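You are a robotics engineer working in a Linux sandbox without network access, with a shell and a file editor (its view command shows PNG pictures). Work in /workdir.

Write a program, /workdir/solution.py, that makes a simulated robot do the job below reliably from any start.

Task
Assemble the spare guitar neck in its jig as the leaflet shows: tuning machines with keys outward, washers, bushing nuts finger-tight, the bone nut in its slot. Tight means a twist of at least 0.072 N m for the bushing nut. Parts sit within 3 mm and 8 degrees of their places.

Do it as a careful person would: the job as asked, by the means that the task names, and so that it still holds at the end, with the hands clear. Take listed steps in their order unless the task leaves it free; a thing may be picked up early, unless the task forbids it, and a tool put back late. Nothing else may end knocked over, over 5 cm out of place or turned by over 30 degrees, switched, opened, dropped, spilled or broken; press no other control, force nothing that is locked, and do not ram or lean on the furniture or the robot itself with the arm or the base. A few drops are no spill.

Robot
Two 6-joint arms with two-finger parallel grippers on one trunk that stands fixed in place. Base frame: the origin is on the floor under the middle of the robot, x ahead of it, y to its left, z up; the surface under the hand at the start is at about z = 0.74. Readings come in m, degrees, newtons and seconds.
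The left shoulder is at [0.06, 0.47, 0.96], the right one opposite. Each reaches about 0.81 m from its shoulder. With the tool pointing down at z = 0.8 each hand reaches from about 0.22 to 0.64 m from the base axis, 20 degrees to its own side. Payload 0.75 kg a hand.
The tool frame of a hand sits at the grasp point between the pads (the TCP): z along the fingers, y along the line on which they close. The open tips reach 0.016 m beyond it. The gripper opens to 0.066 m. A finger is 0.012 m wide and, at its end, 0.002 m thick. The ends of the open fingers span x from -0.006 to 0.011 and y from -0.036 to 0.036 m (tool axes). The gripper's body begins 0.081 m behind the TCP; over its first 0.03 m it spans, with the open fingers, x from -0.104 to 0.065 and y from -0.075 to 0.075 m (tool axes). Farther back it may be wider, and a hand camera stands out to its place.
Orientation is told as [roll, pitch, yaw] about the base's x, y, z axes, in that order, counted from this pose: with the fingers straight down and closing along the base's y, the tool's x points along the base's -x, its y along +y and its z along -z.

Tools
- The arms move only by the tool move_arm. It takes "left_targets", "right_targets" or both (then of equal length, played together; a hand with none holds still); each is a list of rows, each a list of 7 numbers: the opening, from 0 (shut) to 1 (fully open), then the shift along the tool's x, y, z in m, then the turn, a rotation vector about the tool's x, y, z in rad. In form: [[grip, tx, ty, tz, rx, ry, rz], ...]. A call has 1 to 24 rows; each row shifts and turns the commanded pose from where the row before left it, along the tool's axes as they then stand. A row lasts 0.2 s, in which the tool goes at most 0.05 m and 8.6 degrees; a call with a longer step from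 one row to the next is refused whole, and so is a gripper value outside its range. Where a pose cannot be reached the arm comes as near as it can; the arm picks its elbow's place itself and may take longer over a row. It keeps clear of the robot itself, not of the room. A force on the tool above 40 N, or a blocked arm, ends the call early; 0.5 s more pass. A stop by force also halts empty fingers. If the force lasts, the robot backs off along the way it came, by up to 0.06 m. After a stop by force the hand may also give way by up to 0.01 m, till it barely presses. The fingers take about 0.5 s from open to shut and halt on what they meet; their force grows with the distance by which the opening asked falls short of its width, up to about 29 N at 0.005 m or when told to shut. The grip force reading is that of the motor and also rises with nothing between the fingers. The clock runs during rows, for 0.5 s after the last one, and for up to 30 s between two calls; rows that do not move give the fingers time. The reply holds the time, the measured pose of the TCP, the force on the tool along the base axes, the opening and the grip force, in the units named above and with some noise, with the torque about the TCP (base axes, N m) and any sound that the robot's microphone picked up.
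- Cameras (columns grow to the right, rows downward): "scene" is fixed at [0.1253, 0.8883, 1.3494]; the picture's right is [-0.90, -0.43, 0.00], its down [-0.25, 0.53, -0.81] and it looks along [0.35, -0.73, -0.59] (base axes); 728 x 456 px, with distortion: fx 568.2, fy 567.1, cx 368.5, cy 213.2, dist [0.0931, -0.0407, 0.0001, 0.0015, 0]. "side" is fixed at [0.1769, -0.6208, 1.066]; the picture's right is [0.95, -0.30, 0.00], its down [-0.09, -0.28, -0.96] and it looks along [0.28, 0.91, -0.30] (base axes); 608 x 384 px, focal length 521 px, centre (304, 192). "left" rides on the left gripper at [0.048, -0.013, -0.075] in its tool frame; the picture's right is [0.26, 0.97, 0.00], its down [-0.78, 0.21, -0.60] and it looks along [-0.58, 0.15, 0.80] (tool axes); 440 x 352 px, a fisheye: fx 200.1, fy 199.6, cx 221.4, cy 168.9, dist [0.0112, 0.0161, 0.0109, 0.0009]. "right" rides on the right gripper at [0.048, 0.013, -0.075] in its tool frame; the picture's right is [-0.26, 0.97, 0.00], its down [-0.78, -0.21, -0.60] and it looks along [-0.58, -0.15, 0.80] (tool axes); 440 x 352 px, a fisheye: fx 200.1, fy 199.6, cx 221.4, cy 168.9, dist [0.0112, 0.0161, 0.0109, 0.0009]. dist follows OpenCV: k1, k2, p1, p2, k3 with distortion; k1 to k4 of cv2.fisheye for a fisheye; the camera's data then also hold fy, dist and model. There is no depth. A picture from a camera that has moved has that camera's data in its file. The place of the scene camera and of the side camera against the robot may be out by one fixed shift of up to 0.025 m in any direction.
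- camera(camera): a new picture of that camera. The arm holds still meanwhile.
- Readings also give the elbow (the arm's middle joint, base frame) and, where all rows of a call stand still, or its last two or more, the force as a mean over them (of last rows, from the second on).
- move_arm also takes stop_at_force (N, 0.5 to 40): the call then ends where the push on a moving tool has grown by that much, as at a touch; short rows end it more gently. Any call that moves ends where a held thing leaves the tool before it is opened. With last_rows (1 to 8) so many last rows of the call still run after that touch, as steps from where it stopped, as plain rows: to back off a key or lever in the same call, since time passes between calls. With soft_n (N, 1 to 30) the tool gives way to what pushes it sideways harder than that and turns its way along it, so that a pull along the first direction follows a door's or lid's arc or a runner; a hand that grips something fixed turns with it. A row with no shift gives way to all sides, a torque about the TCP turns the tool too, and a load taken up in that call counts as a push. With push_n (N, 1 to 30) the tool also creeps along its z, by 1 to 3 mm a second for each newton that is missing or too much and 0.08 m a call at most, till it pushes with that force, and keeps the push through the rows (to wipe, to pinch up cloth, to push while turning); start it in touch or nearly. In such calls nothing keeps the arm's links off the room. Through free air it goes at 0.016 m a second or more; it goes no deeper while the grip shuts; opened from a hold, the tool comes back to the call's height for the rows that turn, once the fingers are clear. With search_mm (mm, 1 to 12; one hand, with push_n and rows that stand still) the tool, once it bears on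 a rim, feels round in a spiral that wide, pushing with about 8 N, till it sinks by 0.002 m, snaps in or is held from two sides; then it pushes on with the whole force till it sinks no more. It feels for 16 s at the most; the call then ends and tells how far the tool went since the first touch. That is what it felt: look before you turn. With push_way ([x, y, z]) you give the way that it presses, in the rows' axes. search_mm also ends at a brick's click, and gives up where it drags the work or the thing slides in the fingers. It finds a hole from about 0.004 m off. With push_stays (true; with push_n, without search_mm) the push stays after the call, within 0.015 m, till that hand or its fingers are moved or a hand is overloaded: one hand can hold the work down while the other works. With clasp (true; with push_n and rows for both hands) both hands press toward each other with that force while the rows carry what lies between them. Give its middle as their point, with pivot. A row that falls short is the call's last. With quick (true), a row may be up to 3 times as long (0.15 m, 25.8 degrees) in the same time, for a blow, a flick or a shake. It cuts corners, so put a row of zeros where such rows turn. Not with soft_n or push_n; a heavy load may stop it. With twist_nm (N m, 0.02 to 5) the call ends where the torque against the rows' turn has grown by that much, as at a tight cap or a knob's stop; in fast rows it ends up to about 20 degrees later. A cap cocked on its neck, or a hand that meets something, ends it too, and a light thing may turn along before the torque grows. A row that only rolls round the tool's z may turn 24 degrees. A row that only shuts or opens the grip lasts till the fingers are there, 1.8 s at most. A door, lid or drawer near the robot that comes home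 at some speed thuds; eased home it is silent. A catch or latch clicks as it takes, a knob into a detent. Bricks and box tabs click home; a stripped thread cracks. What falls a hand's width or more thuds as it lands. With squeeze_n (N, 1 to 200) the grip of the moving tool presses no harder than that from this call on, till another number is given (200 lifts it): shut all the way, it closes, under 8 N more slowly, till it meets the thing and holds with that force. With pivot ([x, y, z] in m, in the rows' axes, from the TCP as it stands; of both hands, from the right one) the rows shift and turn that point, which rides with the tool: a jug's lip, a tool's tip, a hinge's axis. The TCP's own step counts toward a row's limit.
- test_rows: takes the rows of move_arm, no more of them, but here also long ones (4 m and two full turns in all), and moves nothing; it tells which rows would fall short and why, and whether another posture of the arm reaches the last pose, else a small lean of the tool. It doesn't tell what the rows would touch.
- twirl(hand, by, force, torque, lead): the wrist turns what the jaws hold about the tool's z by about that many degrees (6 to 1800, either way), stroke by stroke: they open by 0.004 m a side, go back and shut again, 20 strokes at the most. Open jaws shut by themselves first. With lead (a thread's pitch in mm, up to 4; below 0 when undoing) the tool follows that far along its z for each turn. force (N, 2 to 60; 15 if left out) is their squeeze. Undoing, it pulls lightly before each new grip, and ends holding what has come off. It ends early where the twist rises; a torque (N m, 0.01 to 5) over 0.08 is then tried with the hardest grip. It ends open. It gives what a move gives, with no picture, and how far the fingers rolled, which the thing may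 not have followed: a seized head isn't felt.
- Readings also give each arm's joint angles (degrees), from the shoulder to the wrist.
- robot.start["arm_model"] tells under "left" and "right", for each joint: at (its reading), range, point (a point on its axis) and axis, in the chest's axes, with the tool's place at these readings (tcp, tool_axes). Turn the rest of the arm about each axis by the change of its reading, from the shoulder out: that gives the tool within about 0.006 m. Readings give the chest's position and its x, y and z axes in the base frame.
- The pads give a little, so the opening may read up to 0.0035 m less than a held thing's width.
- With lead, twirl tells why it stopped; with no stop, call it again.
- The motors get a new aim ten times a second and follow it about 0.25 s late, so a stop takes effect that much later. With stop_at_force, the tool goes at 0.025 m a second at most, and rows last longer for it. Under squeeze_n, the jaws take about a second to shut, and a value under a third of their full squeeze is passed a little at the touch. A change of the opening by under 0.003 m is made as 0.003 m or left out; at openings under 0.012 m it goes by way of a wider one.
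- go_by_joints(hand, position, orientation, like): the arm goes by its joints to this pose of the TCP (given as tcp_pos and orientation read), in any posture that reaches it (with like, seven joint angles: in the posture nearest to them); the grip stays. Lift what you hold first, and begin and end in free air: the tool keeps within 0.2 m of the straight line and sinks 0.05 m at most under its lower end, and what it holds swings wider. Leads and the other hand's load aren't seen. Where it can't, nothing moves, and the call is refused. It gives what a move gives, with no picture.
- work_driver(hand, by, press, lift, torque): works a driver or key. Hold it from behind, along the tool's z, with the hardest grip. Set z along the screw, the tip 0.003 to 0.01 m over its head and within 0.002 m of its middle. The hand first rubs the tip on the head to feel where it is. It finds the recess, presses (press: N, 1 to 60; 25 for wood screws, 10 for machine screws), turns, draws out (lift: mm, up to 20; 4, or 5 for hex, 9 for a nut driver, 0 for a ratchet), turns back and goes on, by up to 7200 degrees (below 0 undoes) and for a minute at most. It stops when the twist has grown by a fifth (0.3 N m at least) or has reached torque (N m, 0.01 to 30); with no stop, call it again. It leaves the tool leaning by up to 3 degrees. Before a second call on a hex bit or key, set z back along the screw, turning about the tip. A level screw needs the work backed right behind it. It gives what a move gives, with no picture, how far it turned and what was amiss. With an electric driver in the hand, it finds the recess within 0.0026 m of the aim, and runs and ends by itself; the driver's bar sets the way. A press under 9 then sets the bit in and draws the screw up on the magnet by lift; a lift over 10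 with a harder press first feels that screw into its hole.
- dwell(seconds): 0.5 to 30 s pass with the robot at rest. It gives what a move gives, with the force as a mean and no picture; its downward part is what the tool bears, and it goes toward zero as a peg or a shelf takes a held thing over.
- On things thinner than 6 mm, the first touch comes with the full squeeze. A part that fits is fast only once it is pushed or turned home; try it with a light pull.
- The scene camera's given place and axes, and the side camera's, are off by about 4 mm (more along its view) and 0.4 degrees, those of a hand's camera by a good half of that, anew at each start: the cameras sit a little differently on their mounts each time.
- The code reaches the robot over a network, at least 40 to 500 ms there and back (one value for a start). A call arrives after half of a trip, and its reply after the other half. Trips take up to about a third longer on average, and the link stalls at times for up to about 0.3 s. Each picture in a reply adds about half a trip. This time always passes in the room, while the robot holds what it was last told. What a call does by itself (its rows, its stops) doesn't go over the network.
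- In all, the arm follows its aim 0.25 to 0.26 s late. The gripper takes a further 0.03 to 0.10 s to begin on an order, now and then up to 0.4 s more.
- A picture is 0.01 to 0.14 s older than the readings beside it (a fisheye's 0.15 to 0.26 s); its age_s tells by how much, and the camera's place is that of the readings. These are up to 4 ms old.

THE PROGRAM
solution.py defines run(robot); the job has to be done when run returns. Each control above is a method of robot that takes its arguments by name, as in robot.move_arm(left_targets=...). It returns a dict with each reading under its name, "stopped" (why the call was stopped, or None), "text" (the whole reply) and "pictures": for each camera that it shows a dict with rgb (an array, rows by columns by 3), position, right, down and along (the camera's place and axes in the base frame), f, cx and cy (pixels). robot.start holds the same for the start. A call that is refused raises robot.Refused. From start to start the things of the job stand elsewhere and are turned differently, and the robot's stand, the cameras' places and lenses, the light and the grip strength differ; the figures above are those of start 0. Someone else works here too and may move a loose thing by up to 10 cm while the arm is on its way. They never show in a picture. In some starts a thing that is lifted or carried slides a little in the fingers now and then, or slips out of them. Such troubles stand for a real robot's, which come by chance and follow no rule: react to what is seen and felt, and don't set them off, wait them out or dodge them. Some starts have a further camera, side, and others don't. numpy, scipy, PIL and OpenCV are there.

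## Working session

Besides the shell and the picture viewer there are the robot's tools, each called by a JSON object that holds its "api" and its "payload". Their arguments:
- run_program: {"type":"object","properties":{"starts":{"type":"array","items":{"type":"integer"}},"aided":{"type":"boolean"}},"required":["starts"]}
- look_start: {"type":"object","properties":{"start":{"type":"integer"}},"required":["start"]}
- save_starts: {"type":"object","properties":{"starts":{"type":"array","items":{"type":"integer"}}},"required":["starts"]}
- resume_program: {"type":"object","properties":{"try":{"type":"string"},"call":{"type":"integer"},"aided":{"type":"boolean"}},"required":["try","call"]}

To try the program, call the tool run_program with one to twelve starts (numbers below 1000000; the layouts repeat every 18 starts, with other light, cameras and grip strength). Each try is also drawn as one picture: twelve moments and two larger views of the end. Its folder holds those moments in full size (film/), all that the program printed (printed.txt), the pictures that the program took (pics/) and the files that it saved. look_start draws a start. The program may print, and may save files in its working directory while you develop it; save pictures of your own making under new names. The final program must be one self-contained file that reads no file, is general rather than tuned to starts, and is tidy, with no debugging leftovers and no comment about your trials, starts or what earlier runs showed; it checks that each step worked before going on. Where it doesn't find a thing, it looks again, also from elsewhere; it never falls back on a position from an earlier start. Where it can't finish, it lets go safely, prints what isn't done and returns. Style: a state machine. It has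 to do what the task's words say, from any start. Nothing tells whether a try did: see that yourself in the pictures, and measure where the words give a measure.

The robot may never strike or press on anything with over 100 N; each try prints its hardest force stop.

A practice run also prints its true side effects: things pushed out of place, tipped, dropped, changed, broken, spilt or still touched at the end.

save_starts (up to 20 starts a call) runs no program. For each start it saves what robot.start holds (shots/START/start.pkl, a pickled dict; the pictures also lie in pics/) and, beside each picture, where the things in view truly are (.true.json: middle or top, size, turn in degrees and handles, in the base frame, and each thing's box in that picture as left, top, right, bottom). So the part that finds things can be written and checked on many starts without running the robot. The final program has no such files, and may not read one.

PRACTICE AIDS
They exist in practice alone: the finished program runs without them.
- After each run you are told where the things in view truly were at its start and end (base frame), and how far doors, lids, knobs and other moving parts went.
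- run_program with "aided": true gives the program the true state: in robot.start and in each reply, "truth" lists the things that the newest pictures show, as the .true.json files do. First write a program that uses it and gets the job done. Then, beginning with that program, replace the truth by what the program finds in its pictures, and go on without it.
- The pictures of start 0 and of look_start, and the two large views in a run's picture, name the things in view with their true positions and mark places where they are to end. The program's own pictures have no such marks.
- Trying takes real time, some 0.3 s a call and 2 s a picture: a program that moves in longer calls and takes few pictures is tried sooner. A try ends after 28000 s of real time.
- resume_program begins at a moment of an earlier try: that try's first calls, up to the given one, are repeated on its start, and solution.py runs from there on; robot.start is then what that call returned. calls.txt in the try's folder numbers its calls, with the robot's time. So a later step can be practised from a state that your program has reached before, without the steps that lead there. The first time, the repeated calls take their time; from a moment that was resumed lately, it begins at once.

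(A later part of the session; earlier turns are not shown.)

```bash
cd /workdir; cat src/e_parts.py src/f_shop.py
```

```text
# ---------------------------------------------------------------- the small parts and how they are seen

class Outline:
    """Edges by which a bright metal part is recognised; either side of an edge may be the darker one."""

    def __init__(self, *solids):
        self.solids = solids
        self.points, self.ways, self.radii, self.weights = np.zeros((0, 3)), np.zeros((0, 3)), np.zeros(0), np.zeros(0)

    def _add(self, points, ways, radius, weight):
        self.points, self.ways = np.r_[self.points, points], np.r_[self.ways, ways / norm(ways)[:, None]]
        self.radii, self.weights = np.r_[self.radii, [radius] * len(ways)], np.r_[self.weights, [weight] * len(ways)]
        return self

    def rim(self, corners, height, weight=1.0, each=1):
        """A level polygon, with so many points on each side."""
        corners = np.c_[corners, np.full(len(corners), height)]
        sides = np.repeat(np.roll(corners, -1, 0) - corners, each, 0)
        shares = np.tile((np.arange(each) + 1) / (each + 1), len(corners))[:, None]
        return self._add(np.repeat(corners, each, 0) + shares * sides, sides, 0.0, weight)

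    def rod(self, start, end, radius, weight=1.0, count=6):
        points, ways = np.linspace(start, end, count), np.tile(np.subtract(end, start), (count, 1))
        return self._add(points, ways, radius, weight)._add(points, ways, -radius, weight)

    def seen_from(self, eye):
        """Points, directions and weights of the edges that show to an eye, given in the part's own frame."""
        sideways = np.cross(self.ways, eye - self.points)
        points = self.points + self.radii[:, None] * sideways / (norm(sideways)[:, None] + 1e-9)
        distances, shown = norm(points - eye), np.ones(len(points), bool)
        for solid in self.solids:
            near, _, far, _ = solid.crossing(eye, (points - eye) / distances[:, None])
            shown &= np.minimum(far, distances) - near < 0.8
        return points[shown], self.ways[shown], self.weights[shown]


def edge_evidence(picture, outline, poses):
    """For some poses near the first: the sum of the picture's edges along the outline, the weight seen and that due."""
    points, ways, weights = outline.seen_from(carry(inverse(poses[0]), picture.eye))
    pixels = picture.project(carry(poses[0], points))
    along = picture.project(carry(poses[0], points + 0.1 * ways)) - pixels
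    along, shown, sums = along / (norm(along)[:, None] + 1e-9), picture.shows(pixels), np.zeros(len(poses))
    if shown.any():
        cosine, sine = along[shown].T
        tensor = picture.edges(picture.project(points[shown] @ poses[:, :3, :3].transpose(0, 2, 1) + poses[:, None, :3, 3]))
        across = np.maximum((tensor * np.c_[sine * sine, -2 * sine * cosine, cosine * cosine]).sum(-1), 0)
        lengthwise = np.maximum(tensor[..., 0] + tensor[..., 2] - across, 0)
        sums = (np.log1p(np.sqrt(across) / 0.02) - np.log1p(np.sqrt(lengthwise) / 0.02)) @ weights[shown]
    return np.broadcast_arrays(sums, weights[shown].sum(), weights.sum())


def outline_scores(pictures, outline, poses):
    sums, weights, due = np.sum([edge_evidence(picture, outline, poses) for picture in pictures], 0)
    return sums / np.maximum(weights, 0.6 * due / len(pictures))


def fit_outline(pictures, outline, pose, spread, axes=np.eye(4), rounds=7, count=400):
    """The pose at which the outline suits the pictures best, and how well.

    It is sought within about this spread along and about some axes, which are given in the part's frame.
    """
    random = np.random.default_rng(0)
    mean, root = np.zeros(6), np.diag(np.asarray(spread, float))
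    for index in range(rounds):
        steps = mean + random.standard_normal((count * (3 if index == 0 else 1), 6)) @ root.T
        steps[0] = mean
        moves = np.tile(np.eye(4), (len(steps), 1, 1))
        moves[:, :3, :3], moves[:, :3, 3] = Rotation.from_rotvec(steps[:, 3:], degrees=True).as_matrix(), steps[:, :3]
        poses = pose @ axes @ moves @ inverse(axes)
        scores = outline_scores(pictures, outline, poses)
        order = np.argsort(0.01 * ((steps / (np.asarray(spread) + 1e-3)) ** 2).sum(1) - scores)
        elite = steps[order[:12]]
        mean = elite[0] if index < 2 else elite.mean(0)
        root = np.linalg.cholesky(np.cov(elite.T) + 0.12 * root @ root.T + 1e-12 * np.eye(6))
    return poses[order[0]], float(scores[order[0]])


def stadium(half_width, half_length, count=7):
    """Corners of a rectangle whose ends along y are rounded off."""
    angles = np.linspace(0, np.pi, count)
    cap = np.c_[half_width * np.cos(angles), half_length - half_width + half_width * np.sin(angles)]
    return np.r_[cap, -cap]


def grip_at(point, yaw, lean):
    """The tool with the middle of its fingertips at a point."""
    return shift(*point) @ pointing(yaw, lean) @ shift(*-TIP)


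def tip_rise(lean):
    """How far the middle of a leaning fingertip lies above its lower corner."""
    return (TIP_X[1] - TIP_X[0]) / 2 * abs(np.sin(np.radians(lean)))


def corner_grip(height, rise, lean):
    """The tool with its fingertips' lower corner at a height, and their edge at most rise higher on the part's axis."""
    half, angle = (TIP_X[1] - TIP_X[0]) / 2, np.radians(lean)
    ahead = max(half * np.cos(angle) - rise / max(abs(np.tan(angle)), 1e-6), 0.0)
    return grip_at((np.sign(lean) * ahead, 0, height + tip_rise(lean)), 0, lean)


class Part(Body):
    """A loose part. Its origin lies in the middle of its underside; TURNS about z leave it as it was.

    The fingers come down at OPENING, within AIM of their place and PRESS beyond it, and read GRIP once they hold it.
    """

    TURNS, AIM, PRESS, SWIVEL = (0,), 0.8, 0.0, 18.0
    POSTURES, SURE = [], 0.8

    def __init__(self, pose):
        super().__init__([], self.SOLIDS)
        self.pose, self.fitted = pose, False

    def level_axes(self):
        """The world's axes at the part's origin, in its own frame."""
        return inverse(self.pose) @ shift(*self.pose[:3, 3])

    def doubt(self):
        """Spread of a lying part's pose, in mm and degrees along and about its own axes."""
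        return np.array([0.8, 0.8, 0.3, 0, 0, 1.0])


class Machine(Part):
    """A tuning machine; its key points along x."""

    NAME, GRIP, OPENING, AIM = 'tuning machine', (16.5, 21.0), 30.0, 1.2
    SOLIDS = [Prism(rectangle(-10, 10, -10, 10), 0, 11), Prism(circle(4, 8), 11, 41.5),
              Prism(rectangle(10, 24, -2.5, 2.5), 4, 10), Prism(stadium(7.8, 11.3, 4) + (31, 0), 4, 10)]
    HOUSING, KEY = rectangle(-9.25, 9.25, -9.25, 9.25), stadium(7.2, 11, 9) + (31.1, 0)
    OUTLINE = (Outline(Prism(HOUSING, 0, 10.8), Prism(KEY, 5, 9.1), Prism(circle(2.4), 10.8, 41.5))
               .rim(HOUSING, 10.8, each=6).rim(KEY, 9.1).rim(KEY, 5)
               .rod((12, 0, 7.4), (21, 0, 7.4), 1.85, 0.6, 4).rod((0, 0, 19), (0, 0, 37), 2.5, 0.6))

    POSTURES, SURE = [(np.eye(4), range(0, 360, 6))], 0.62

    def grasps(self, pose):
        return [grip_at((0, 0, 5.4 + tip_rise(lean)), yaw, lean) for yaw in (0, 180) for lean in range(-32, 33, 4)]


class Washer(Part):
    NAME, GRIP, OPENING, PRESS = 'washer', (12.5, 16.5), 21.0, 2.0
    THICKNESS, TURNS = 1.8, range(0, 360, 24)
    SOLIDS = [Prism(circle(8.2), 0, THICKNESS)]
    OUTLINE = Outline().rim(circle(7.9, 24), THICKNESS).rim(circle(4.6, 16), THICKNESS)
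    POSTURES = [(np.eye(4), range(1)), (shift(z=PEG_SHOULDER - BOARD_TOP), range(1)),
                        (shift(z=4.6) @ turn(Y, 35), range(0, 360, 30))]

    def doubt(self):
        leaning = 3.0 * (tilt_of(self.pose) > 10)
        return np.array([0.8, 0.8, 0.2 * leaning, leaning, leaning, 0])

    def grasps(self, pose):
        """Only upright fingers, set down on the surface, catch the rim of a washer that lies flat."""
        lies_flat = pose[2, 3] < BOARD_TOP + 1.5
        return [corner_grip(0.0, 0.6, lean) for lean in range(0, 1 if lies_flat else 29, 4)]


class Nut(Part):
    """A bushing nut, standing on its stem; two flats of its head face along y."""

    NAME, GRIP, OPENING = 'bushing nut', (9.0, 11.6), 18.0
    WIDTH, HEIGHT, STEM, TURNS = 10.4, 12.0, 7.0, range(0, 360, 60)
    SOLIDS = [Prism(circle(6.5, 6), 0, HEIGHT)]
    OUTLINE = (Outline(Prism(circle(5.95, 6), 7.5, HEIGHT), Prism(circle(3.85, 14), 0, 7.5))
               .rim(circle(5.95, 6), HEIGHT, each=4).rim(circle(3.05, 14), HEIGHT, 2).rim(circle(6.2, 6), 7.5, 0.3, each=4)
               .rim(circle(3.9, 14), 0, 0.7).rim(circle(3.05, 14), 0).rod((0, 0, 1), (0, 0, 6), 3.9, 0.5, 4))
    ON_POST = Outline(Prism(circle(2.5), 0, 22)).rim(circle(5.95, 6), HEIGHT, each=4).rim(circle(3.05, 14), HEIGHT)
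    POSTURES = [(np.eye(4), range(0, 60, 15)), (shift(z=HEIGHT) @ turn(X, 180), range(0, 60, 15))]

    def doubt(self):
        return np.array([0.8, 0.8, 0, 0, 0, 5.0])

    def grasps(self, pose):
        return [corner_grip(self.STEM + 0.6, 1.0, lean) for lean in range(0, 33, 4)]


class Bone(Part):
    """The bone nut; it is longest along x."""

    NAME, GRIP, OPENING, SWIVEL, HEIGHT = 'bone nut', (38.0, 44.0), 52.0, 0.0, 9.3
    SOLIDS = [Prism(rectangle(-21, 21, -2.5, 2.5), 0, HEIGHT)]
    OUTLINE = Outline(*SOLIDS).rim(SOLIDS[0].outline, HEIGHT, each=8).rim(SOLIDS[0].outline, 0, 0.5, each=8)
    POSTURES = [(shift(z=PEDESTAL - BOARD_TOP), range(0, 180, 6))]

    def grasps(self, pose):
        """By its ends, above what goes into the slot."""
        return [turn(Z, yaw) @ corner_grip(5.0, 0.8, lean) for yaw in (90, -90) for lean in range(0, 41, 4)]


# ---------------------------------------------------------------- the bench: what stands where, and what can be done

class Bench:
    """Both arms and everything on the table."""

    def __init__(self, robot):
        self.jig, self.board, self.neck, self.rest = self.bodies = [make_jig(), make_board(), make_neck(), make_rest()]
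        self.calibration = Calibration(robot.start, self.bodies)
        self.arms = [Arm(robot, side, self.calibration) for side in SIDES]
        self.left, self.right = self.arms
        self.located, self.parts, self.neck_seated = [self.jig], [], False

    def look(self, arm, strain=1.0):
        """A picture from an arm's camera, which also tells where that arm truly is."""
        picture = arm.picture()
        picture.fits = self.calibration.absorb_edges(picture, self.located, strain)
        return picture

    def take(self, arm):
        """Send the other arm out of this one's way."""
        for other in self.arms:
            home = self.calibration.base @ shift(300, -380 * SIDES[other.side], 930) @ pointing(20 * SIDES[other.side], 0)
            if other is not arm and norm(other.pose[:3, 3] - home[:3, 3]) > 40:
                other.travel(home)
        return arm

    def supports(self):
        """What a small part may lie on."""
        return [self.jig, self.board, self.rest] + [self.neck] * self.neck_seated

    def nearer_arm(self, point):
        return min(self.arms, key=lambda arm: norm(point - self.calibration.shoulder(arm.side)))

    def loose(self, kind):
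        return [part for part in self.parts if isinstance(part, kind) and not part.fitted]

    def on_headstock(self, post, height=0.0, yaw=0.0):
        return upright(*carry(self.neck.pose, (*post, HEAD_THICKNESS + height)), yaw)

    def room(self, arm, pose, opening, spared, heights=(3, 12, 30)):
        """Clearance of a hand that comes down to a pose, from everything but the spared things."""
        points, needed = hand_points(arm.side, opening)
        points = np.concatenate([carry(pose, points) + height * Z for height in heights])
        needed, low = np.tile(needed, len(heights)), points[:, 2] < 75
        if not low.any():
            return 10.0
        obstacles = [thing for thing in self.bodies + self.parts if thing not in spared]
        return min(clearance(points[low], needed[low], obstacles), (points[:, 2] - needed).min())

    def merit(self, arm, part, grasp, poses):
        """How well an arm can hold a part by a grasp in all these poses; below zero where it can't."""
        if not all(arm.reaches(pose @ grasp) for pose in poses):
            return -10.0
        room = min(self.room(arm, pose @ grasp, part.OPENING, [part]) for pose in poses)
        slack = LONGEST_REACH - max(arm.stretch(pose @ grasp) for pose in poses)
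        roll = abs(self.calibration.joints(arm.side, poses[0] @ grasp, exact=False)[5])
        ease = min(slack, 10) / 10 + 1.5 * abs((poses[0] @ grasp)[2, 2]) ** 4 - 0.1 * roll
        return room if room < 0 else min(room, 3.0) + ease

    def best_turn(self, arm, part, grasp, pose):
        """Of the poses that are alike for a part, the best for a grasp, with its merit."""
        poses = [pose @ turn(Z, angle) for angle in part.TURNS]
        return max(((self.merit(arm, part, grasp, [pose]), pose) for pose in poses), key=lambda entry: entry[0])

    def ways(self, part, rate, pose=None):
        """Arms and grasps for a part in a pose, the best first, each with the merit that rate gives it."""
        ways = [(rate(arm, grasp), arm, grasp)
                for arm in self.arms for grasp in part.grasps(part.pose if pose is None else pose)]
        return sorted((way for way in ways if way[0] > 0), key=lambda way: -way[0])

    def best_way(self, part, ways, pose):
        """Of these ways, the best that also works where the part has this pose."""
        best = (0.0, None, None)
        for merit, arm, grasp in ways:
            if merit > best[0]:
                best = max(best, (min(merit, self.best_turn(arm, part, grasp, pose)[0]), arm, grasp), key=lambda way: way[0])
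        return best

    def stopover(self, part, rate):
        """How to take a part and where to put it down, so that it can be taken on well: merit, arm, grasp, pose."""
        first_ways = self.ways(part, lambda arm, grasp: self.best_turn(arm, part, grasp, part.pose)[0])
        last_ways = self.ways(part, rate, np.eye(4))
        corners = np.concatenate([np.r_[prism.lower, prism.upper] for prism in part.solids])
        others = [thing for thing in self.bodies + self.parts if thing is not part]
        best = (0.0, None, None, None)
        for x, y in [(-68, y) for y in (50, 25, 75, 0, 100, -25, 125, 150)] + [part.pose[:2, 3]]:
            for yaw in range(0, 360 // len(part.TURNS), 15):
                pose = upright(x, y, 0, yaw)
                room = clearance(carry(pose, corners), 2.0, others)
                if room > best[0]:
                    onward = self.best_way(part, last_ways, pose)[0]
                    if onward > best[0]:
                        merit, arm, grasp = self.best_way(part, first_ways, pose)
                        best = max(best, (min(merit, onward, room), arm, grasp, pose), key=lambda way: way[0])
            if best[0] > 3:
                break
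        return best

    def choose(self, kind, posts, rate):
        """The next move for parts of a kind: part, post, arm, grasp and, if it has to go in two stages, a stopover.

        The parts are shared out among the posts so that as many as possible go straight there.
        """
        parts = self.loose(kind)
        if not parts:
            raise Trouble(f'no loose {kind.NAME} is in sight')
        rates = [remembered(functools.partial(rate, post)) for post in posts]
        plans = []
        for part in parts:
            taking = remembered(lambda arm, grasp: self.best_turn(arm, part, grasp, part.pose)[0])
            plans.append([(self.ways(part, lambda arm, grasp: giving(arm, grasp) > 0 and min(
                giving(arm, grasp), taking(arm, grasp))) + [(0.0, None, None)])[0] for giving in rates])
        merits = np.array([[plan[0] for plan in row] for row in plans])
        pairs = sorted(zip(*linear_sum_assignment(-np.sqrt(merits))), key=lambda pair: pair[1])
        for row, column in pairs:
            if merits[row, column] > 1.5:
                return parts[row], posts[column], *plans[row][column][1:], None
        for row, column in sorted(pairs, key=lambda pair: parts[pair[0]].pose[1, 3]):
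            merit, arm, grasp, pose = self.stopover(parts[row], rates[column])
            if merit > max(merits[row, column], 0.0):
                return parts[row], posts[column], arm, grasp, pose
            if merits[row, column] > 0:
                return parts[row], posts[column], *plans[row][column][1:], None
        raise Trouble(f'no {kind.NAME} can be reached')


def remembered(rate):
    """The same rating of an arm and a grasp, worked out only once for each."""
    known = {}

    def recall(arm, grasp):
        key = arm.side, grasp.tobytes()
        if key not in known:
            known[key] = rate(arm, grasp)
        return known[key]

    return recall
```

```bash
cd /workdir; cat src/g_skills.py src/h_neck.py
```

```text
# ---------------------------------------------------------------- handling parts

def sight(pictures, part, spread):
    """Correct a part's pose from pictures of it; returns how well it fits them."""
    pose, score = fit_outline(pictures, part.OUTLINE, part.pose, spread)
    debug('sight', part.NAME, (step_between(np.eye(4), inverse(part.pose) @ pose) * [1, 1, 1, 57, 57, 57]).round(1), round(score, 2))
    if score < 0.3:
        raise Trouble(f'a {part.NAME} is not where it was')
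    part.pose = pose
    return score


def centred(held):
    """A part's pose in the hand once the pads have drawn it to their middle and squared its faces along y."""
    return nudge(held, np.r_[0, -held[1, 3], 0, np.cross(held[:3, 1] * np.rint(held[1, 1]), Y)])


def in_hand(bench, arm, part, held):
    """Look how a part lies in the hand, where it may have slid or swivelled between the pads.

    One picture can't tell a slide along the line of sight, so none is sought.
    """
    picture = bench.look(arm)
    if not part.GRIP[0] < arm.opening < part.GRIP[1]:
        raise Trouble(f'the fingers have lost a {part.NAME}')
    pinch = carry(held, carry(inverse(held), TIP - 2 * Z) * Z)
    ray = pinch - bench.calibration.mount(arm.side)[:3, 3]
    axes = inverse(held) @ shift(*pinch) @ turn(Y, np.degrees(np.arctan2(ray[0], ray[2])))
    part.pose, score = fit_outline([picture], part.OUTLINE, arm.pose @ held, (1, 0.15, 0, 0, 0, 0), axes)
    swivelled, its_score = fit_outline([picture], part.OUTLINE, arm.pose @ held, (1.5, 0.15, 0, 0, part.SWIVEL, 0), axes, count=800)
    angle = np.degrees(norm(step_between(part.pose, swivelled)[3:]))
    if angle > 4 and its_score > score + 0.12 + angle / 150:
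        part.pose, score = swivelled, its_score
    debug('in hand', (step_between(np.eye(4), inverse(arm.pose @ held) @ part.pose) * [1, 1, 1, 57, 57, 57]).round(1), round(score * 100), round(its_score * 100))
    if score < 0.2:
        raise Trouble(f'a {part.NAME} does not lie well in the hand')
    return inverse(arm.pose) @ part.pose


def pick(bench, arm, part, grasp):
    """Take a part and lift it; returns its pose in the hand."""
    part.pose = bench.best_turn(arm, part, grasp, part.pose)[1]
    bench.take(arm).travel(shift(z=40) @ part.pose @ grasp, part.OPENING)
    sight([bench.look(arm)], part, 2 * part.doubt())
    arm.slide(arm.standoff(part.pose @ grasp))
    sight([bench.look(arm)], part, part.doubt())
    miss = arm.land(part.pose @ grasp, part.AIM, press=part.PRESS)
    debug('landed', miss)
    if norm(miss[:2]) > 3 or miss[2] > 2.5:
        raise Trouble(f'the fingers do not get down round a {part.NAME}')
    if part.PRESS:
        arm.stay()
    arm.set_opening(0)
    held = centred(inverse(arm.pose) @ part.pose)
    debug('picked', (inverse(arm.pose) @ part.pose)[:3, 3] - inverse(grasp)[:3, 3], arm.opening)
    arm.load_depth = 10.0
    arm.slide(shift(z=15) @ arm.pose)
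    return in_hand(bench, arm, part, held)


def release(arm, part):
    """Let go without a jerk and draw the hand up."""
    arm.set_opening(part.OPENING)
    arm.load_depth = 0.0
    arm.slide(shift(z=30) @ arm.pose)


def put_down(bench, arm, part, grasp, held, pose):
    pose = bench.best_turn(arm, part, grasp, pose)[1]
    arm.travel(arm.standoff(pose @ inverse(held)))
    held = in_hand(bench, arm, part, held)
    arm.land(pose @ inverse(held), 2.0, press=2.0)
    part.pose = arm.pose @ held
    part.pose = upright(*part.pose[:2, 3], pose[2, 3], heading(part.pose))
    release(arm, part)


def fetch(bench, kind, posts, rate):
    """Get a part of this kind into a hand that can take it to one of the posts: part, post, arm and pose in the hand."""
    for _ in range(4):
        part, post, arm, grasp, stopover = bench.choose(kind, posts, rate)
        debug('fetch', kind.NAME, part.pose[:3, 3], post, arm.side, round(180 - tilt_of(grasp)), None if stopover is None else stopover[:2, 3])
        held = pick(bench, arm, part, grasp)
        if stopover is None:
            return part, post, arm, held
        put_down(bench, arm, part, grasp, held, stopover)
    raise Trouble(f'no {kind.NAME} can be brought to its place')


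# ---------------------------------------------------------------- tuning machines

def pocket_pose(post):
    return upright(*post, POCKET_FLOOR, 0 if post[0] > 0 else 180)


def cornered(arm, seat, tilt, inset, height):
    """A machine tipped onto the corner away from its key and toward the arm, so far in from the pocket's corner."""
    side = np.sign((arm.calibration.shoulder(arm.side) - seat[:3, 3]) @ seat[:3, 1])
    corner = np.array([-9.6, 9.6 * side, 0])
    return (seat @ shift(*corner) @ shift(inset, -side * inset, height) @ turn(Y, -tilt) @ turn(X, -side * tilt)
            @ shift(*-corner))


def seat_machine(bench, arm, machine, held, seat):
    """Dip one corner into the pocket, slide it against both walls and stand the machine up there."""
    arm.travel(shift(z=16) @ seat @ inverse(held))
    for _ in range(5):
        held = in_hand(bench, arm, machine, held)

        def tool(*stage):
            return cornered(arm, seat, *stage) @ inverse(held)

        arm.approach(tool(7, 2.5, 0))
        arm.glide(tool(7, 2.5, 0), free=False)
        arm.work([tool(7, -3.5, -1), tool(4, -3.5, -2), tool(0, -3.5, -5), tool(0, 0, -6)], pace=3)
        off = inverse(seat) @ arm.pose @ held
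        debug('seat', off[:3, 3], round(tilt_of(off), 1), round(heading(off), 1))
        if norm(off[:2, 3]) < 1.6 and off[2, 3] < 1.5:
            arm.work([tool(0, 0, -1.5)])
            machine.pose, machine.fitted = seat, True
            return release(arm, machine)
        arm.work([shift(z=8) @ arm.pose])
        arm.slide(shift(z=16) @ seat @ inverse(held))
    raise Trouble('a tuning machine does not go into its pocket')


def fit_machine(bench, post):
    seat, model = pocket_pose(post), Machine(np.eye(4))

    def rate(_, arm, grasp):
        return bench.merit(arm, model, grasp, [seat, cornered(arm, seat, 7, 2.5, 2)])

    machine, _, arm, held = fetch(bench, Machine, [post], rate)
    seat_machine(bench, arm, machine, held, seat)


# ---------------------------------------------------------------- the neck

NECK_MASS, NECK_BALANCE, HEEL = 0.45, 262.0, np.array([0.0, 535.0, 0.0])
COLLAR_HEIGHT = 4.2


def sight_neck(bench, arms, spread):
    """Correct the neck's pose from these arms' pictures."""
    neck, expected = bench.neck, bench.neck.pose
    for widening in (1, 3):
        neck.pose = expected
        bench.calibration.loosen(neck, widening * np.array(spread))
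        fits = [bench.look(arm).fits.get(neck, (0, 1)) for arm in arms]
        debug('neck', step_between(NECK_SEATED, neck.pose)[:3], np.degrees(step_between(NECK_SEATED, neck.pose)[3:]), np.ravel(fits))
        if all(fitting > max(20, 0.4 * due) for fitting, due in fits):
            return
    raise Trouble('the neck is not where it was')


def neck_in_hand(bench, held, arms, spread):
    bench.neck.pose = bench.left.pose @ held
    sight_neck(bench, arms, spread)
    return inverse(bench.left.pose) @ bench.neck.pose


def neck_heights(neck):
    """How far the last pair of holes and the heel lie above their places."""
    return carry(neck.pose, [(0, 40, 0), HEEL])[:, 2] - NECK_SEATED[2, 3]


def grasp_neck(bench):
    """Take the neck where it balances, with the right hand's camera over the pockets; returns its pose in the hand."""
    arm, neck = bench.left, bench.neck
    for lean in range(12, 46, 2):
        grasp = grip_at((0, NECK_BALANCE, 1 + tip_rise(lean)), -90, lean)
        if all(arm.reaches(shift(6, -6) @ pose @ grasp) for pose in (neck.pose, NECK_SEATED)):
            break
    else:
        raise Trouble('the neck is out of reach')
    arm.travel(shift(z=45) @ neck.pose @ grasp, FULL_OPENING)
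    bench.right.watch((15, 5, 30), 205, 45)
    sight_neck(bench, bench.arms, (3, 3, 1, 0.3, 0.3, 0.5))
    arm.land(neck.pose @ grasp, 1.5)
    arm.set_opening(0)
    if not 38 < arm.opening < 50:
        raise Trouble('the fingers have missed the neck')
    arm.bear(NECK_MASS)
    return inverse(arm.pose) @ neck.pose


def neck_aim(height, pitch):
    return shift(z=height) @ NECK_SEATED @ turn(X, pitch)


def carry_neck(bench, held):
    """Bring the neck over the jig and lower it, headstock first, till the posts stand through their holes."""
    arm, start = bench.left, bench.neck.pose
    for pose in (shift(z=12) @ start, shift(z=72 - start[2, 3]) @ start, neck_aim(44, 1.5)):
        arm.slide(pose @ inverse(held), pace=12)
        held = neck_in_hand(bench, held, bench.arms, (2, 2, 2, 1.5, 1.5, 0.5))
    for _ in range(6):
        arm.slide(neck_aim(36, 1.5) @ inverse(held), pace=4)
        held = neck_in_hand(bench, held, [bench.right], (1, 1, 1, 0.3, 0.3, 0.3))
        if norm(bench.neck.pose[:2, 3]) < 1.6:
            break
        arm.slide(neck_aim(44, 1.5) @ inverse(held), pace=8)
    for height in (20, 9):
        arm.slide(neck_aim(height, 1.5) @ inverse(held), pace=4)
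        held = neck_in_hand(bench, held, [bench.right], (1, 1, 3, 0.6, 0.3, 0.3))
        if neck_heights(bench.neck)[0] > height + 8:
            raise Trouble('the headstock lies on top of a post')
    return held


def jiggle(arm, goal, beat):
    """Go to a pose while the first and the last joint, which leave the height alone, sweep the headstock about."""
    first, last = arm.aimed, arm.calibration.joints(arm.side, goal)
    steps = np.arange(1, 24)
    path = first + (last - first) * np.minimum(steps / 12, 1)[:, None]
    path[:-1, 0] += np.radians(0.16) * np.sin(2 * np.pi * (steps[:-1] + beat) / 17)
    path[:-1, 5] += np.radians(0.46) * np.sin(2 * np.pi * (steps[:-1] + beat) / 6)
    arm.follow(list(path), free=False)


def seat_neck(bench, held):
    """With the heel in the air and the headstock resting lightly, work the holes over the machines' collars."""
    arm, neck = bench.left, bench.neck
    for attempt in range(10):
        nose = neck.pose[2, 3] - NECK_SEATED[2, 3] - 6
        jiggle(arm, neck_aim(nose, np.degrees((7 - nose) / NECK_BALANCE)) @ inverse(held), 23 * attempt)
        held = neck_in_hand(bench, held, [bench.right], (1, 1, 3, 1, 0.3, 0.3))
        if neck_heights(neck)[0] < COLLAR_HEIGHT - 1.5:
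            break
    arm.work([neck_aim(-2, 0.7) @ inverse(held), neck_aim(-3, 0.2) @ inverse(held)], pace=2)
    neck.pose = arm.pose @ held
    arm.bear(0.0)
    arm.work([arm.pose])
    arm.set_opening(FULL_OPENING)
    arm.slide(shift(z=45) @ arm.pose)
    sight_neck(bench, bench.arms, (1, 1, 3, 0.6, 0.5, 0.3))
```

```bash
cd /workdir; cat src/i_fasten.py src/j_bone.py src/k_survey.py src/l_finder.py
```

```text
# ---------------------------------------------------------------- washers and bushing nuts

POST_HEIGHT = 17.5
THREAD_START, NUT_HOME = -0.8, Washer.THICKNESS - Nut.STEM
FIRST_RESISTANCE = 0.09
AIMS = [(-0.6, 0), (-0.6, 0), (-1.4, 0), (-0.6, 1), (-0.6, -1), (0.3, 0), (-1.8, 1), (-1.8, -1), (0.6, 1.2), (0.6, -1.2),
        (-2.8, 0), (1.6, 0), (-0.6, 2), (-0.6, -2)]
STROKE = np.linspace(30, -30, 9)


def lean_at_post(bench, arm, post):
    """How far a tool has to lean to put something on a post."""
    yaw = arm.bearing(post)
    return arm.least_lean(lambda lean: [bench.on_headstock(post, height, yaw) @ shift(6) @ corner_grip(0, 1, lean)
                                        for height in (0, POST_HEIGHT + 18)])


def lean_of(grasp):
    return np.degrees(np.arctan2(grasp[0, 2], -grasp[2, 2]))


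def over_post(bench, arm, part, held, post, attitude):
    """Bring a held ring down till a post's top stands in it, aiming round about if it lands on that top.

    The tool has the attitude that suits the ring's pose in the hand. Returns that pose.
    """
    top = bench.on_headstock(post, POST_HEIGHT, arm.bearing(post))

    def tool(x, y, z):
        return top @ shift(x, y, z) @ attitude(held) @ shift(*-held[:3, 3])

    arm.travel(arm.standoff(tool(0, 0, -6), point=held[:3, 3]))
    for x, y in AIMS:
        held = in_hand(bench, arm, part, held)
        entered = tool(x, y, -6)
        if not arm.reaches(entered):
            break
        arm.approach(entered, held[:3, 3])
        hover = inverse(top) @ arm.pose @ held
        arm.glide(entered, free=False)
        debug('over', (x, y), hover[:3, 3], (inverse(top) @ arm.pose @ held)[:3, 3])
        if (inverse(top) @ arm.pose @ held)[2, 3] < -3.5:
            return held
        arm.glide(arm.standoff(entered, point=held[:3, 3]))
    raise Trouble(f'a {part.NAME} does not go over its post')


def fit_washer(bench, posts):
    """Put a washer on one of the posts; returns that post."""
    leans = {(arm, post): lean_at_post(bench, arm, post) for arm in bench.arms for post in posts}
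    washer, post, arm, held = fetch(bench, Washer, posts,
                                    lambda post, arm, grasp: 6 - (max(leans[arm, post] - lean_of(grasp), 0) / 12) ** 2)
    held = over_post(bench, arm, washer, held, post, lambda held: pointing(0, max(leans[arm, post], lean_of(inverse(held)))))
    lowest = carry(arm.pose, np.r_[carry(held, washer.solids[0].lower), [(x, 0, TIP_Z) for x in TIP_X]])[:, 2].min()
    arm.sink(shift(*bench.on_headstock(post)[:3, 3] - [*(arm.pose @ held)[:2, 3], lowest]) @ arm.pose)
    release(arm, washer)
    picture = bench.look(arm)
    washer.pose = bench.on_headstock(post)
    sight([picture], washer, (1, 1, 0, 0, 0, 0))
    if norm((washer.pose - bench.on_headstock(post))[:3, 3]) > 2.5:
        raise Trouble('a washer has missed its post')
    washer.fitted = True
    return post


def start_nut(bench, posts):
    """Set a nut on one of the posts and start its thread; returns the nut and the post."""
    leans = {(arm, post): lean_at_post(bench, arm, post) for arm in bench.arms for post in posts}
    nut, post, arm, held = fetch(bench, Nut, posts,
                                 lambda post, arm, grasp: (lean_of(grasp) > leans[arm, post] - 1) * (6 - lean_of(grasp) / 12))
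    held = over_post(bench, arm, nut, held, post, lambda held: pointing(0, lean_of(inverse(held))))
    foot = upright(*(arm.pose @ held)[:2, 3], bench.on_headstock(post)[2, 3], heading(arm.pose @ held))

    def tool(height, yaw=0.0):
        return foot @ upright(0, 0, height, yaw) @ inverse(held)

    def depth():
        return (inverse(foot) @ arm.pose @ held)[2, 3]

    arm.sink(tool(-3))
    debug('sunk', (inverse(foot) @ arm.pose @ held)[:3, 3])
    swing = [yaw for yaw in STROKE if arm.reaches(shift(z=3) @ tool(0, yaw))]
    for attempt in range(4):
        arm.work([tool(-5 - 2 * attempt, yaw) for yaw in [yaw for yaw in swing[::-1] if yaw > 0 or attempt] + swing[1:]], pace=40)
        debug('swing', len(swing), round(depth(), 1))
        if depth() < THREAD_START + 1.2:
            break
    arm.stay()
    nut.pose, nut.fitted = bench.on_headstock(post, THREAD_START, heading(arm.pose @ held)), True
    release(arm, nut)
    return nut, post


def nut_height(bench, arm, nut, post):
    """Look how far above the headstock the end of a nut's stem stands."""
    expected = bench.on_headstock(post, (THREAD_START + NUT_HOME) / 2, heading(nut.pose))
    nut.pose, score = fit_outline([bench.look(arm)], Nut.ON_POST, expected, (0.3, 0.3, 2, 0, 0, 20))
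    height = (inverse(bench.on_headstock(post)) @ nut.pose)[2, 3]
    debug('height', height, round(wrap(heading(nut.pose) - heading(arm.pose), 60)), round(100 * score))
    return height


def twist_nut(arm, poses, flats, stepwise):
    """Grip a nut and turn it along the poses, stepwise once it resists.

    Returns the poses passed and whether the nut has forced the shut fingers apart. That takes their whole strength,
    about 0.1 N m, and so tells that it is tight.
    """
    done = 0
    if stepwise:
        arm.set_opening(0)
    else:
        try:
            arm.work(poses[1:], 0, pace=40, lead=1, twist_nm=FIRST_RESISTANCE)
            return poses, False
        except Stopped:
            done = np.argmin([abs(wrap(heading(arm.pose) - heading(pose))) for pose in poses])
    while done + 1 < len(poses):
        done += 1
        arm.work([poses[done]], pace=40)
        if flats + 0.4 < arm.opening < flats + 2:
            return poses[:done + 1], True
    return poses, False


def tighten_nut(bench, nut, post):
    """Run a nut down by sixths of a turn, with the leaning hand swinging about its axis, till it is tight."""
    def stroke(arm, lean):
        return [bench.on_headstock(post, Washer.THICKNESS + 1.2, arm.bearing(post) + yaw) @ corner_grip(0, 1.2, lean)
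                for yaw in STROKE]

    leans = {arm: arm.least_lean(lambda lean: [shift(z=14) @ pose for pose in stroke(arm, lean)]) for arm in bench.arms}
    arm = min(bench.arms, key=leans.get)
    poses = stroke(arm, leans[arm])
    bench.take(arm).travel(arm.standoff(shift(z=1.5) @ poses[0]), nut.OPENING + 4)
    heights = [nut_height(bench, arm, nut, post)]
    debug('tighten', post, arm.side, leans[arm])
    arm.land(shift(z=1.5) @ poses[0], 2.0)
    bias, widths, forced = np.zeros(3), [nut.WIDTH], 0
    for count in range(1, 73):
        passed, tight = twist_nut(arm, [shift(*-bias) @ pose for pose in poses], np.median(widths),
                                  forced or heights[-1] < NUT_HOME + 0.3 and count > 34)
        forced = forced + 1 if tight else 0
        widths.append(arm.opening)
        arm.work(passed[::-1], nut.OPENING, pace=40, lead=1)
        miss = carry(arm.pose, TIP) - carry(poses[0], TIP)
        bias = np.clip(bias + 0.4 * miss, -3, 3)
        debug('stroke', count, widths[-1], len(passed), forced, miss)
        if count % 6 == 0 or forced == 2:
            arm.anchor(arm.command)
            heights.append(nut_height(bench, arm, nut, post))
            if forced == 2 or len(heights) > 3 and heights[-1] > max(heights[-4] - 0.7, NUT_HOME + 2):
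                break
    arm.slide(shift(z=30) @ arm.pose)
    if forced < 2 or heights[-1] > NUT_HOME + 2:
        raise Trouble('a bushing nut does not run down its thread')
    nut.tight = True


# ---------------------------------------------------------------- the bone nut

LIP = LIP_TOP - SLOT_FLOOR


def slot_pose(bench):
    return bench.neck.pose @ shift(0, np.mean(SLOT), SLOT_FLOOR)


def seat_bone(bench, arm, bone, held):
    """Set the bone nut on the slot's lip, slide it against the fretboard's end and work it down there."""
    def tool(x, y, z, yaw=0.0):
        return slot_pose(bench) @ upright(x, y, z, yaw) @ inverse(held)

    def offset():
        return (inverse(slot_pose(bench)) @ arm.pose @ held)[:3, 3]

    back = -3.5
    arm.travel(arm.standoff(tool(0, back, LIP)))
    for attempt in range(5):
        held = in_hand(bench, arm, bone, held)
        arm.land(tool(0, back, LIP), 1.0, press=1.5)
        debug('bone landed', offset())
        if offset()[2] > LIP + 1.4:
            back -= 1.2
        else:
            arm.work([tool(0, 4 + attempt, LIP - 2)], pace=1.5)
            debug('bone pushed', offset())
            arm.work([tool(0, 3, -3, yaw * (1 + attempt / 2)) for yaw in (0, 1.2, -1.2, 0.8, -0.8, 0)] + [tool(0, 0, -5)], pace=3)
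            debug('bone down', offset())
            if offset()[2] < LIP - 1.5 and abs(offset()[1]) < 3.2:
                break
        arm.slide(arm.standoff(tool(0, back, LIP)))
    else:
        raise Trouble('the bone nut does not go into its slot')
    aim = np.array([0.0, offset()[1], -3.0])
    for _ in range(6):
        if abs(offset()[0]) < 0.6:
            break
        aim[0] -= np.clip(offset()[0], -1.5, 1.5)
        arm.work([tool(*aim)], pace=1.0)
        debug('bone centred', offset())
    arm.stay()
    bone.pose = slot_pose(bench) @ shift(offset()[0])
    release(arm, bone)


def fit_bone(bench):
    model = Bone(np.eye(4))
    bone, _, arm, held = fetch(bench, Bone, [None], lambda _, arm, grasp: bench.merit(
        arm, model, grasp, [slot_pose(bench) @ shift(0, y, z) for y, z in ((-5, LIP), (5, 0))]))
    seat_bone(bench, arm, bone, held)
    sight([bench.look(arm)], bone, (1, 0.3, 1, 3, 1, 1))
    bone.fitted = True


# ---------------------------------------------------------------- getting to know the bench

TABLE = (-400, 400, -400, 800)
ALL_ROUND = np.arange(-180, 180, 4)


def lattice(xs, ys):
    """Points on the table in rows that go back and forth."""
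    return [np.array([x, y, 0.0]) for index, y in enumerate(ys) for x in xs[::1 if index % 2 else -1]]


def locate_jig(bench, robot):
    """Make the jig, as the fixed camera sees it, the origin of the world. The hands draw back if they hide it."""
    for arm in bench.arms:
        arm.anchor(arm.command)
    bench.take(None)
    for _ in range(3):
        picture = Picture(robot.camera(camera='scene')['pictures']['scene'])
        picture.pose = bench.calibration.base @ picture.pose
        score, pose = search_body([picture], bench.jig, 0.0, (100, 900, -500, 700), ALL_ROUND)
        debug('jig', round(100 * score), pose[:2, 3], heading(pose))
        if score > 0.35:
            return bench.calibration.set_origin(pose)
    raise Trouble('the jig is not in sight')


def orient(bench, arm):
    """Find the jig's plate in an arm's camera, and so where that arm stands; then look at it from other sides."""
    calibration, points = bench.calibration, np.array([(x, y, 15.0) for x in (-40, 40) for y in (-60, 150)])
    before = copy.deepcopy((calibration.errors, calibration.covariance))
    for distance, yaw in ((270, 0), (320, arm.bearing((0, 0))), (230, -arm.bearing((0, 0)) / 3)):
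        calibration.errors, calibration.covariance = copy.deepcopy(before)
        if bench.take(arm).watch((-10, 20, 0), distance, yaw, 20.0):
            narrow = arm.picture()
            arm.set_opening(FULL_OPENING)
            picture = arm.picture()
            score, pose = search_body([picture], bench.jig, 0.0, (-200, 200, -250, 750), np.arange(-12, 13, 4))
            calibration.absorb_points(picture, points, picture.project(carry(pose, points)), 4.0)
            fitting, due = calibration.absorb_edges(picture, [bench.jig]).get(bench.jig, (0, 1))
            debug('orient', arm.side, round(100 * score), pose[:2, 3], heading(pose), fitting, due)
            if fitting > max(40, 0.55 * due):
                break
    else:
        raise Trouble(f'the {arm.side} hand does not find the jig')
    pictures = [picture]
    for yaw in (1, 1.9):
        if arm.watch((-20, -10 * SIDES[arm.side], 0), 190, yaw * arm.bearing((0, 0))):
            pictures.append(bench.look(arm))
    ok = calibration.absorb_fingers(arm.side, pictures + [narrow])
    debug('fingers', ok, calibration.errors[arm.side][18:21])
    return pictures


def look_over(bench, points, yaw=0.0, distance=200.0):
    """Pictures of these points, each from the arm that is nearer."""
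    pictures = []
    for arm in sorted(bench.arms, key=lambda arm: norm(arm.pose[:2, 3])):
        for point in points:
            if bench.nearer_arm(point) is arm and arm.vantage(point, distance, yaw) is not None:
                bench.take(arm).watch(point, distance, yaw)
                pictures.append(bench.look(arm))
    return pictures


def locate_bodies(bench, pictures):
    """Find the neck on its rest and the parts board, and let them sharpen all the pictures' poses."""
    for body, level, yaws, name in ((bench.neck, REST_TOP, ALL_ROUND, 'neck'), (bench.board, 0.0, ALL_ROUND / 2, 'parts board')):
        if body not in bench.located:
            score, body.pose = search_body(pictures, body, level, TABLE, yaws, bench.located)
            debug(name, round(100 * score), body.pose[:2, 3], heading(body.pose))
            if score < 0.45:
                raise Trouble(f'the {name} is not in sight')
            bench.calibration.loosen(body, (4, 4, 0.01, 0.01, 0.01, 0.7))
            bench.located.append(body)
    bench.rest.pose = shift(z=-REST_TOP) @ bench.neck.pose
    bench.located.append(bench.rest)
    for picture in pictures:
        picture.fits = bench.calibration.absorb_edges(picture, bench.located)
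        debug('again', picture.eye, np.ravel(list(picture.fits.values())))
    bench.rest.pose = shift(z=-REST_TOP) @ bench.neck.pose
    debug('bodies', bench.neck.pose[:3, 3], heading(bench.neck.pose), bench.board.pose[:3, 3], heading(bench.board.pose))


# ---------------------------------------------------------------- finding the small parts

KINDS = (Machine, Bone, Washer, Nut)
WORK_AREA = (-219, 170, -270, 620)


def views_of(bench, pictures, point, count=3):
    """The pictures that show a place best, with nothing in the way."""
    around = point + np.c_[circle(7, 4), np.zeros(4)]
    views = []
    for picture in pictures:
        quality, rays = picture.view_of(around).min(), around - picture.eye
        if quality > 0.02 and (trace(bench.located, picture.eye, rays / norm(rays)[:, None])[2] > norm(rays) - 6).all():
            views.append((quality, picture))
    views.sort(key=lambda view: -view[0])
    return [picture for quality, picture in views[:count] if quality > 0.15 * views[0][0]]


def cluttered_tiles(bench, pictures, area):
    """Groups of places at which the pictures agree that something small lies on the table or on the kit."""
    grid = table_grid(area, 1.5)
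    grid[..., 2] = surface(grid, bench.supports())
    sums, weights = 0.0, 1e-6
    for picture in pictures:
        weight = cv2.erode(picture.view_of(grid + 8 * Z), np.ones((7, 7)))
        clutter = cv2.remap(picture.clutter(), picture.project(grid + 8 * Z).astype(np.float32), None, cv2.INTER_LINEAR)
        sums, weights = sums + weight * np.log(clutter + 0.01), weights + weight
    cluttered = (weights > 0.03) & (np.exp(sums / weights) > 0.037)
    for row, column in itertools.product(*(range(0, size, 10) for size in cluttered.shape)):
        tile = np.s_[row:row + 10, column:column + 10]
        if cluttered[tile].sum() > 5:
            yield grid[tile][cluttered[tile]]


def recognise(views, kind, places):
    """For each posture of a kind, the part that suits the views best at or near one of these places."""
    places = places[np.argsort(norm(places - places.mean(0)))]
    for posture, yaws in kind.POSTURES:
        best = (-1.0, None)
        for yaw in yaws:
            poses = np.tile(turn(Z, yaw) @ posture, (len(places), 1, 1))
            poses[:, :3, 3] += places
            scores = outline_scores(views[:2] if len(yaws) > 20 else views, kind.OUTLINE, poses)
            best = max(best, (scores.max(), poses[scores.argmax()]), key=lambda entry: entry[0])
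        if best[0] > 0.55 * kind.SURE:
            part = kind(best[1])
            part.pose, part.score = fit_outline(views, kind.OUTLINE, part.pose, (0.8, 0.8, 0, 0, 0, yaws.step / 2),
                                                part.level_axes(), 5, 60)
            yield part
```

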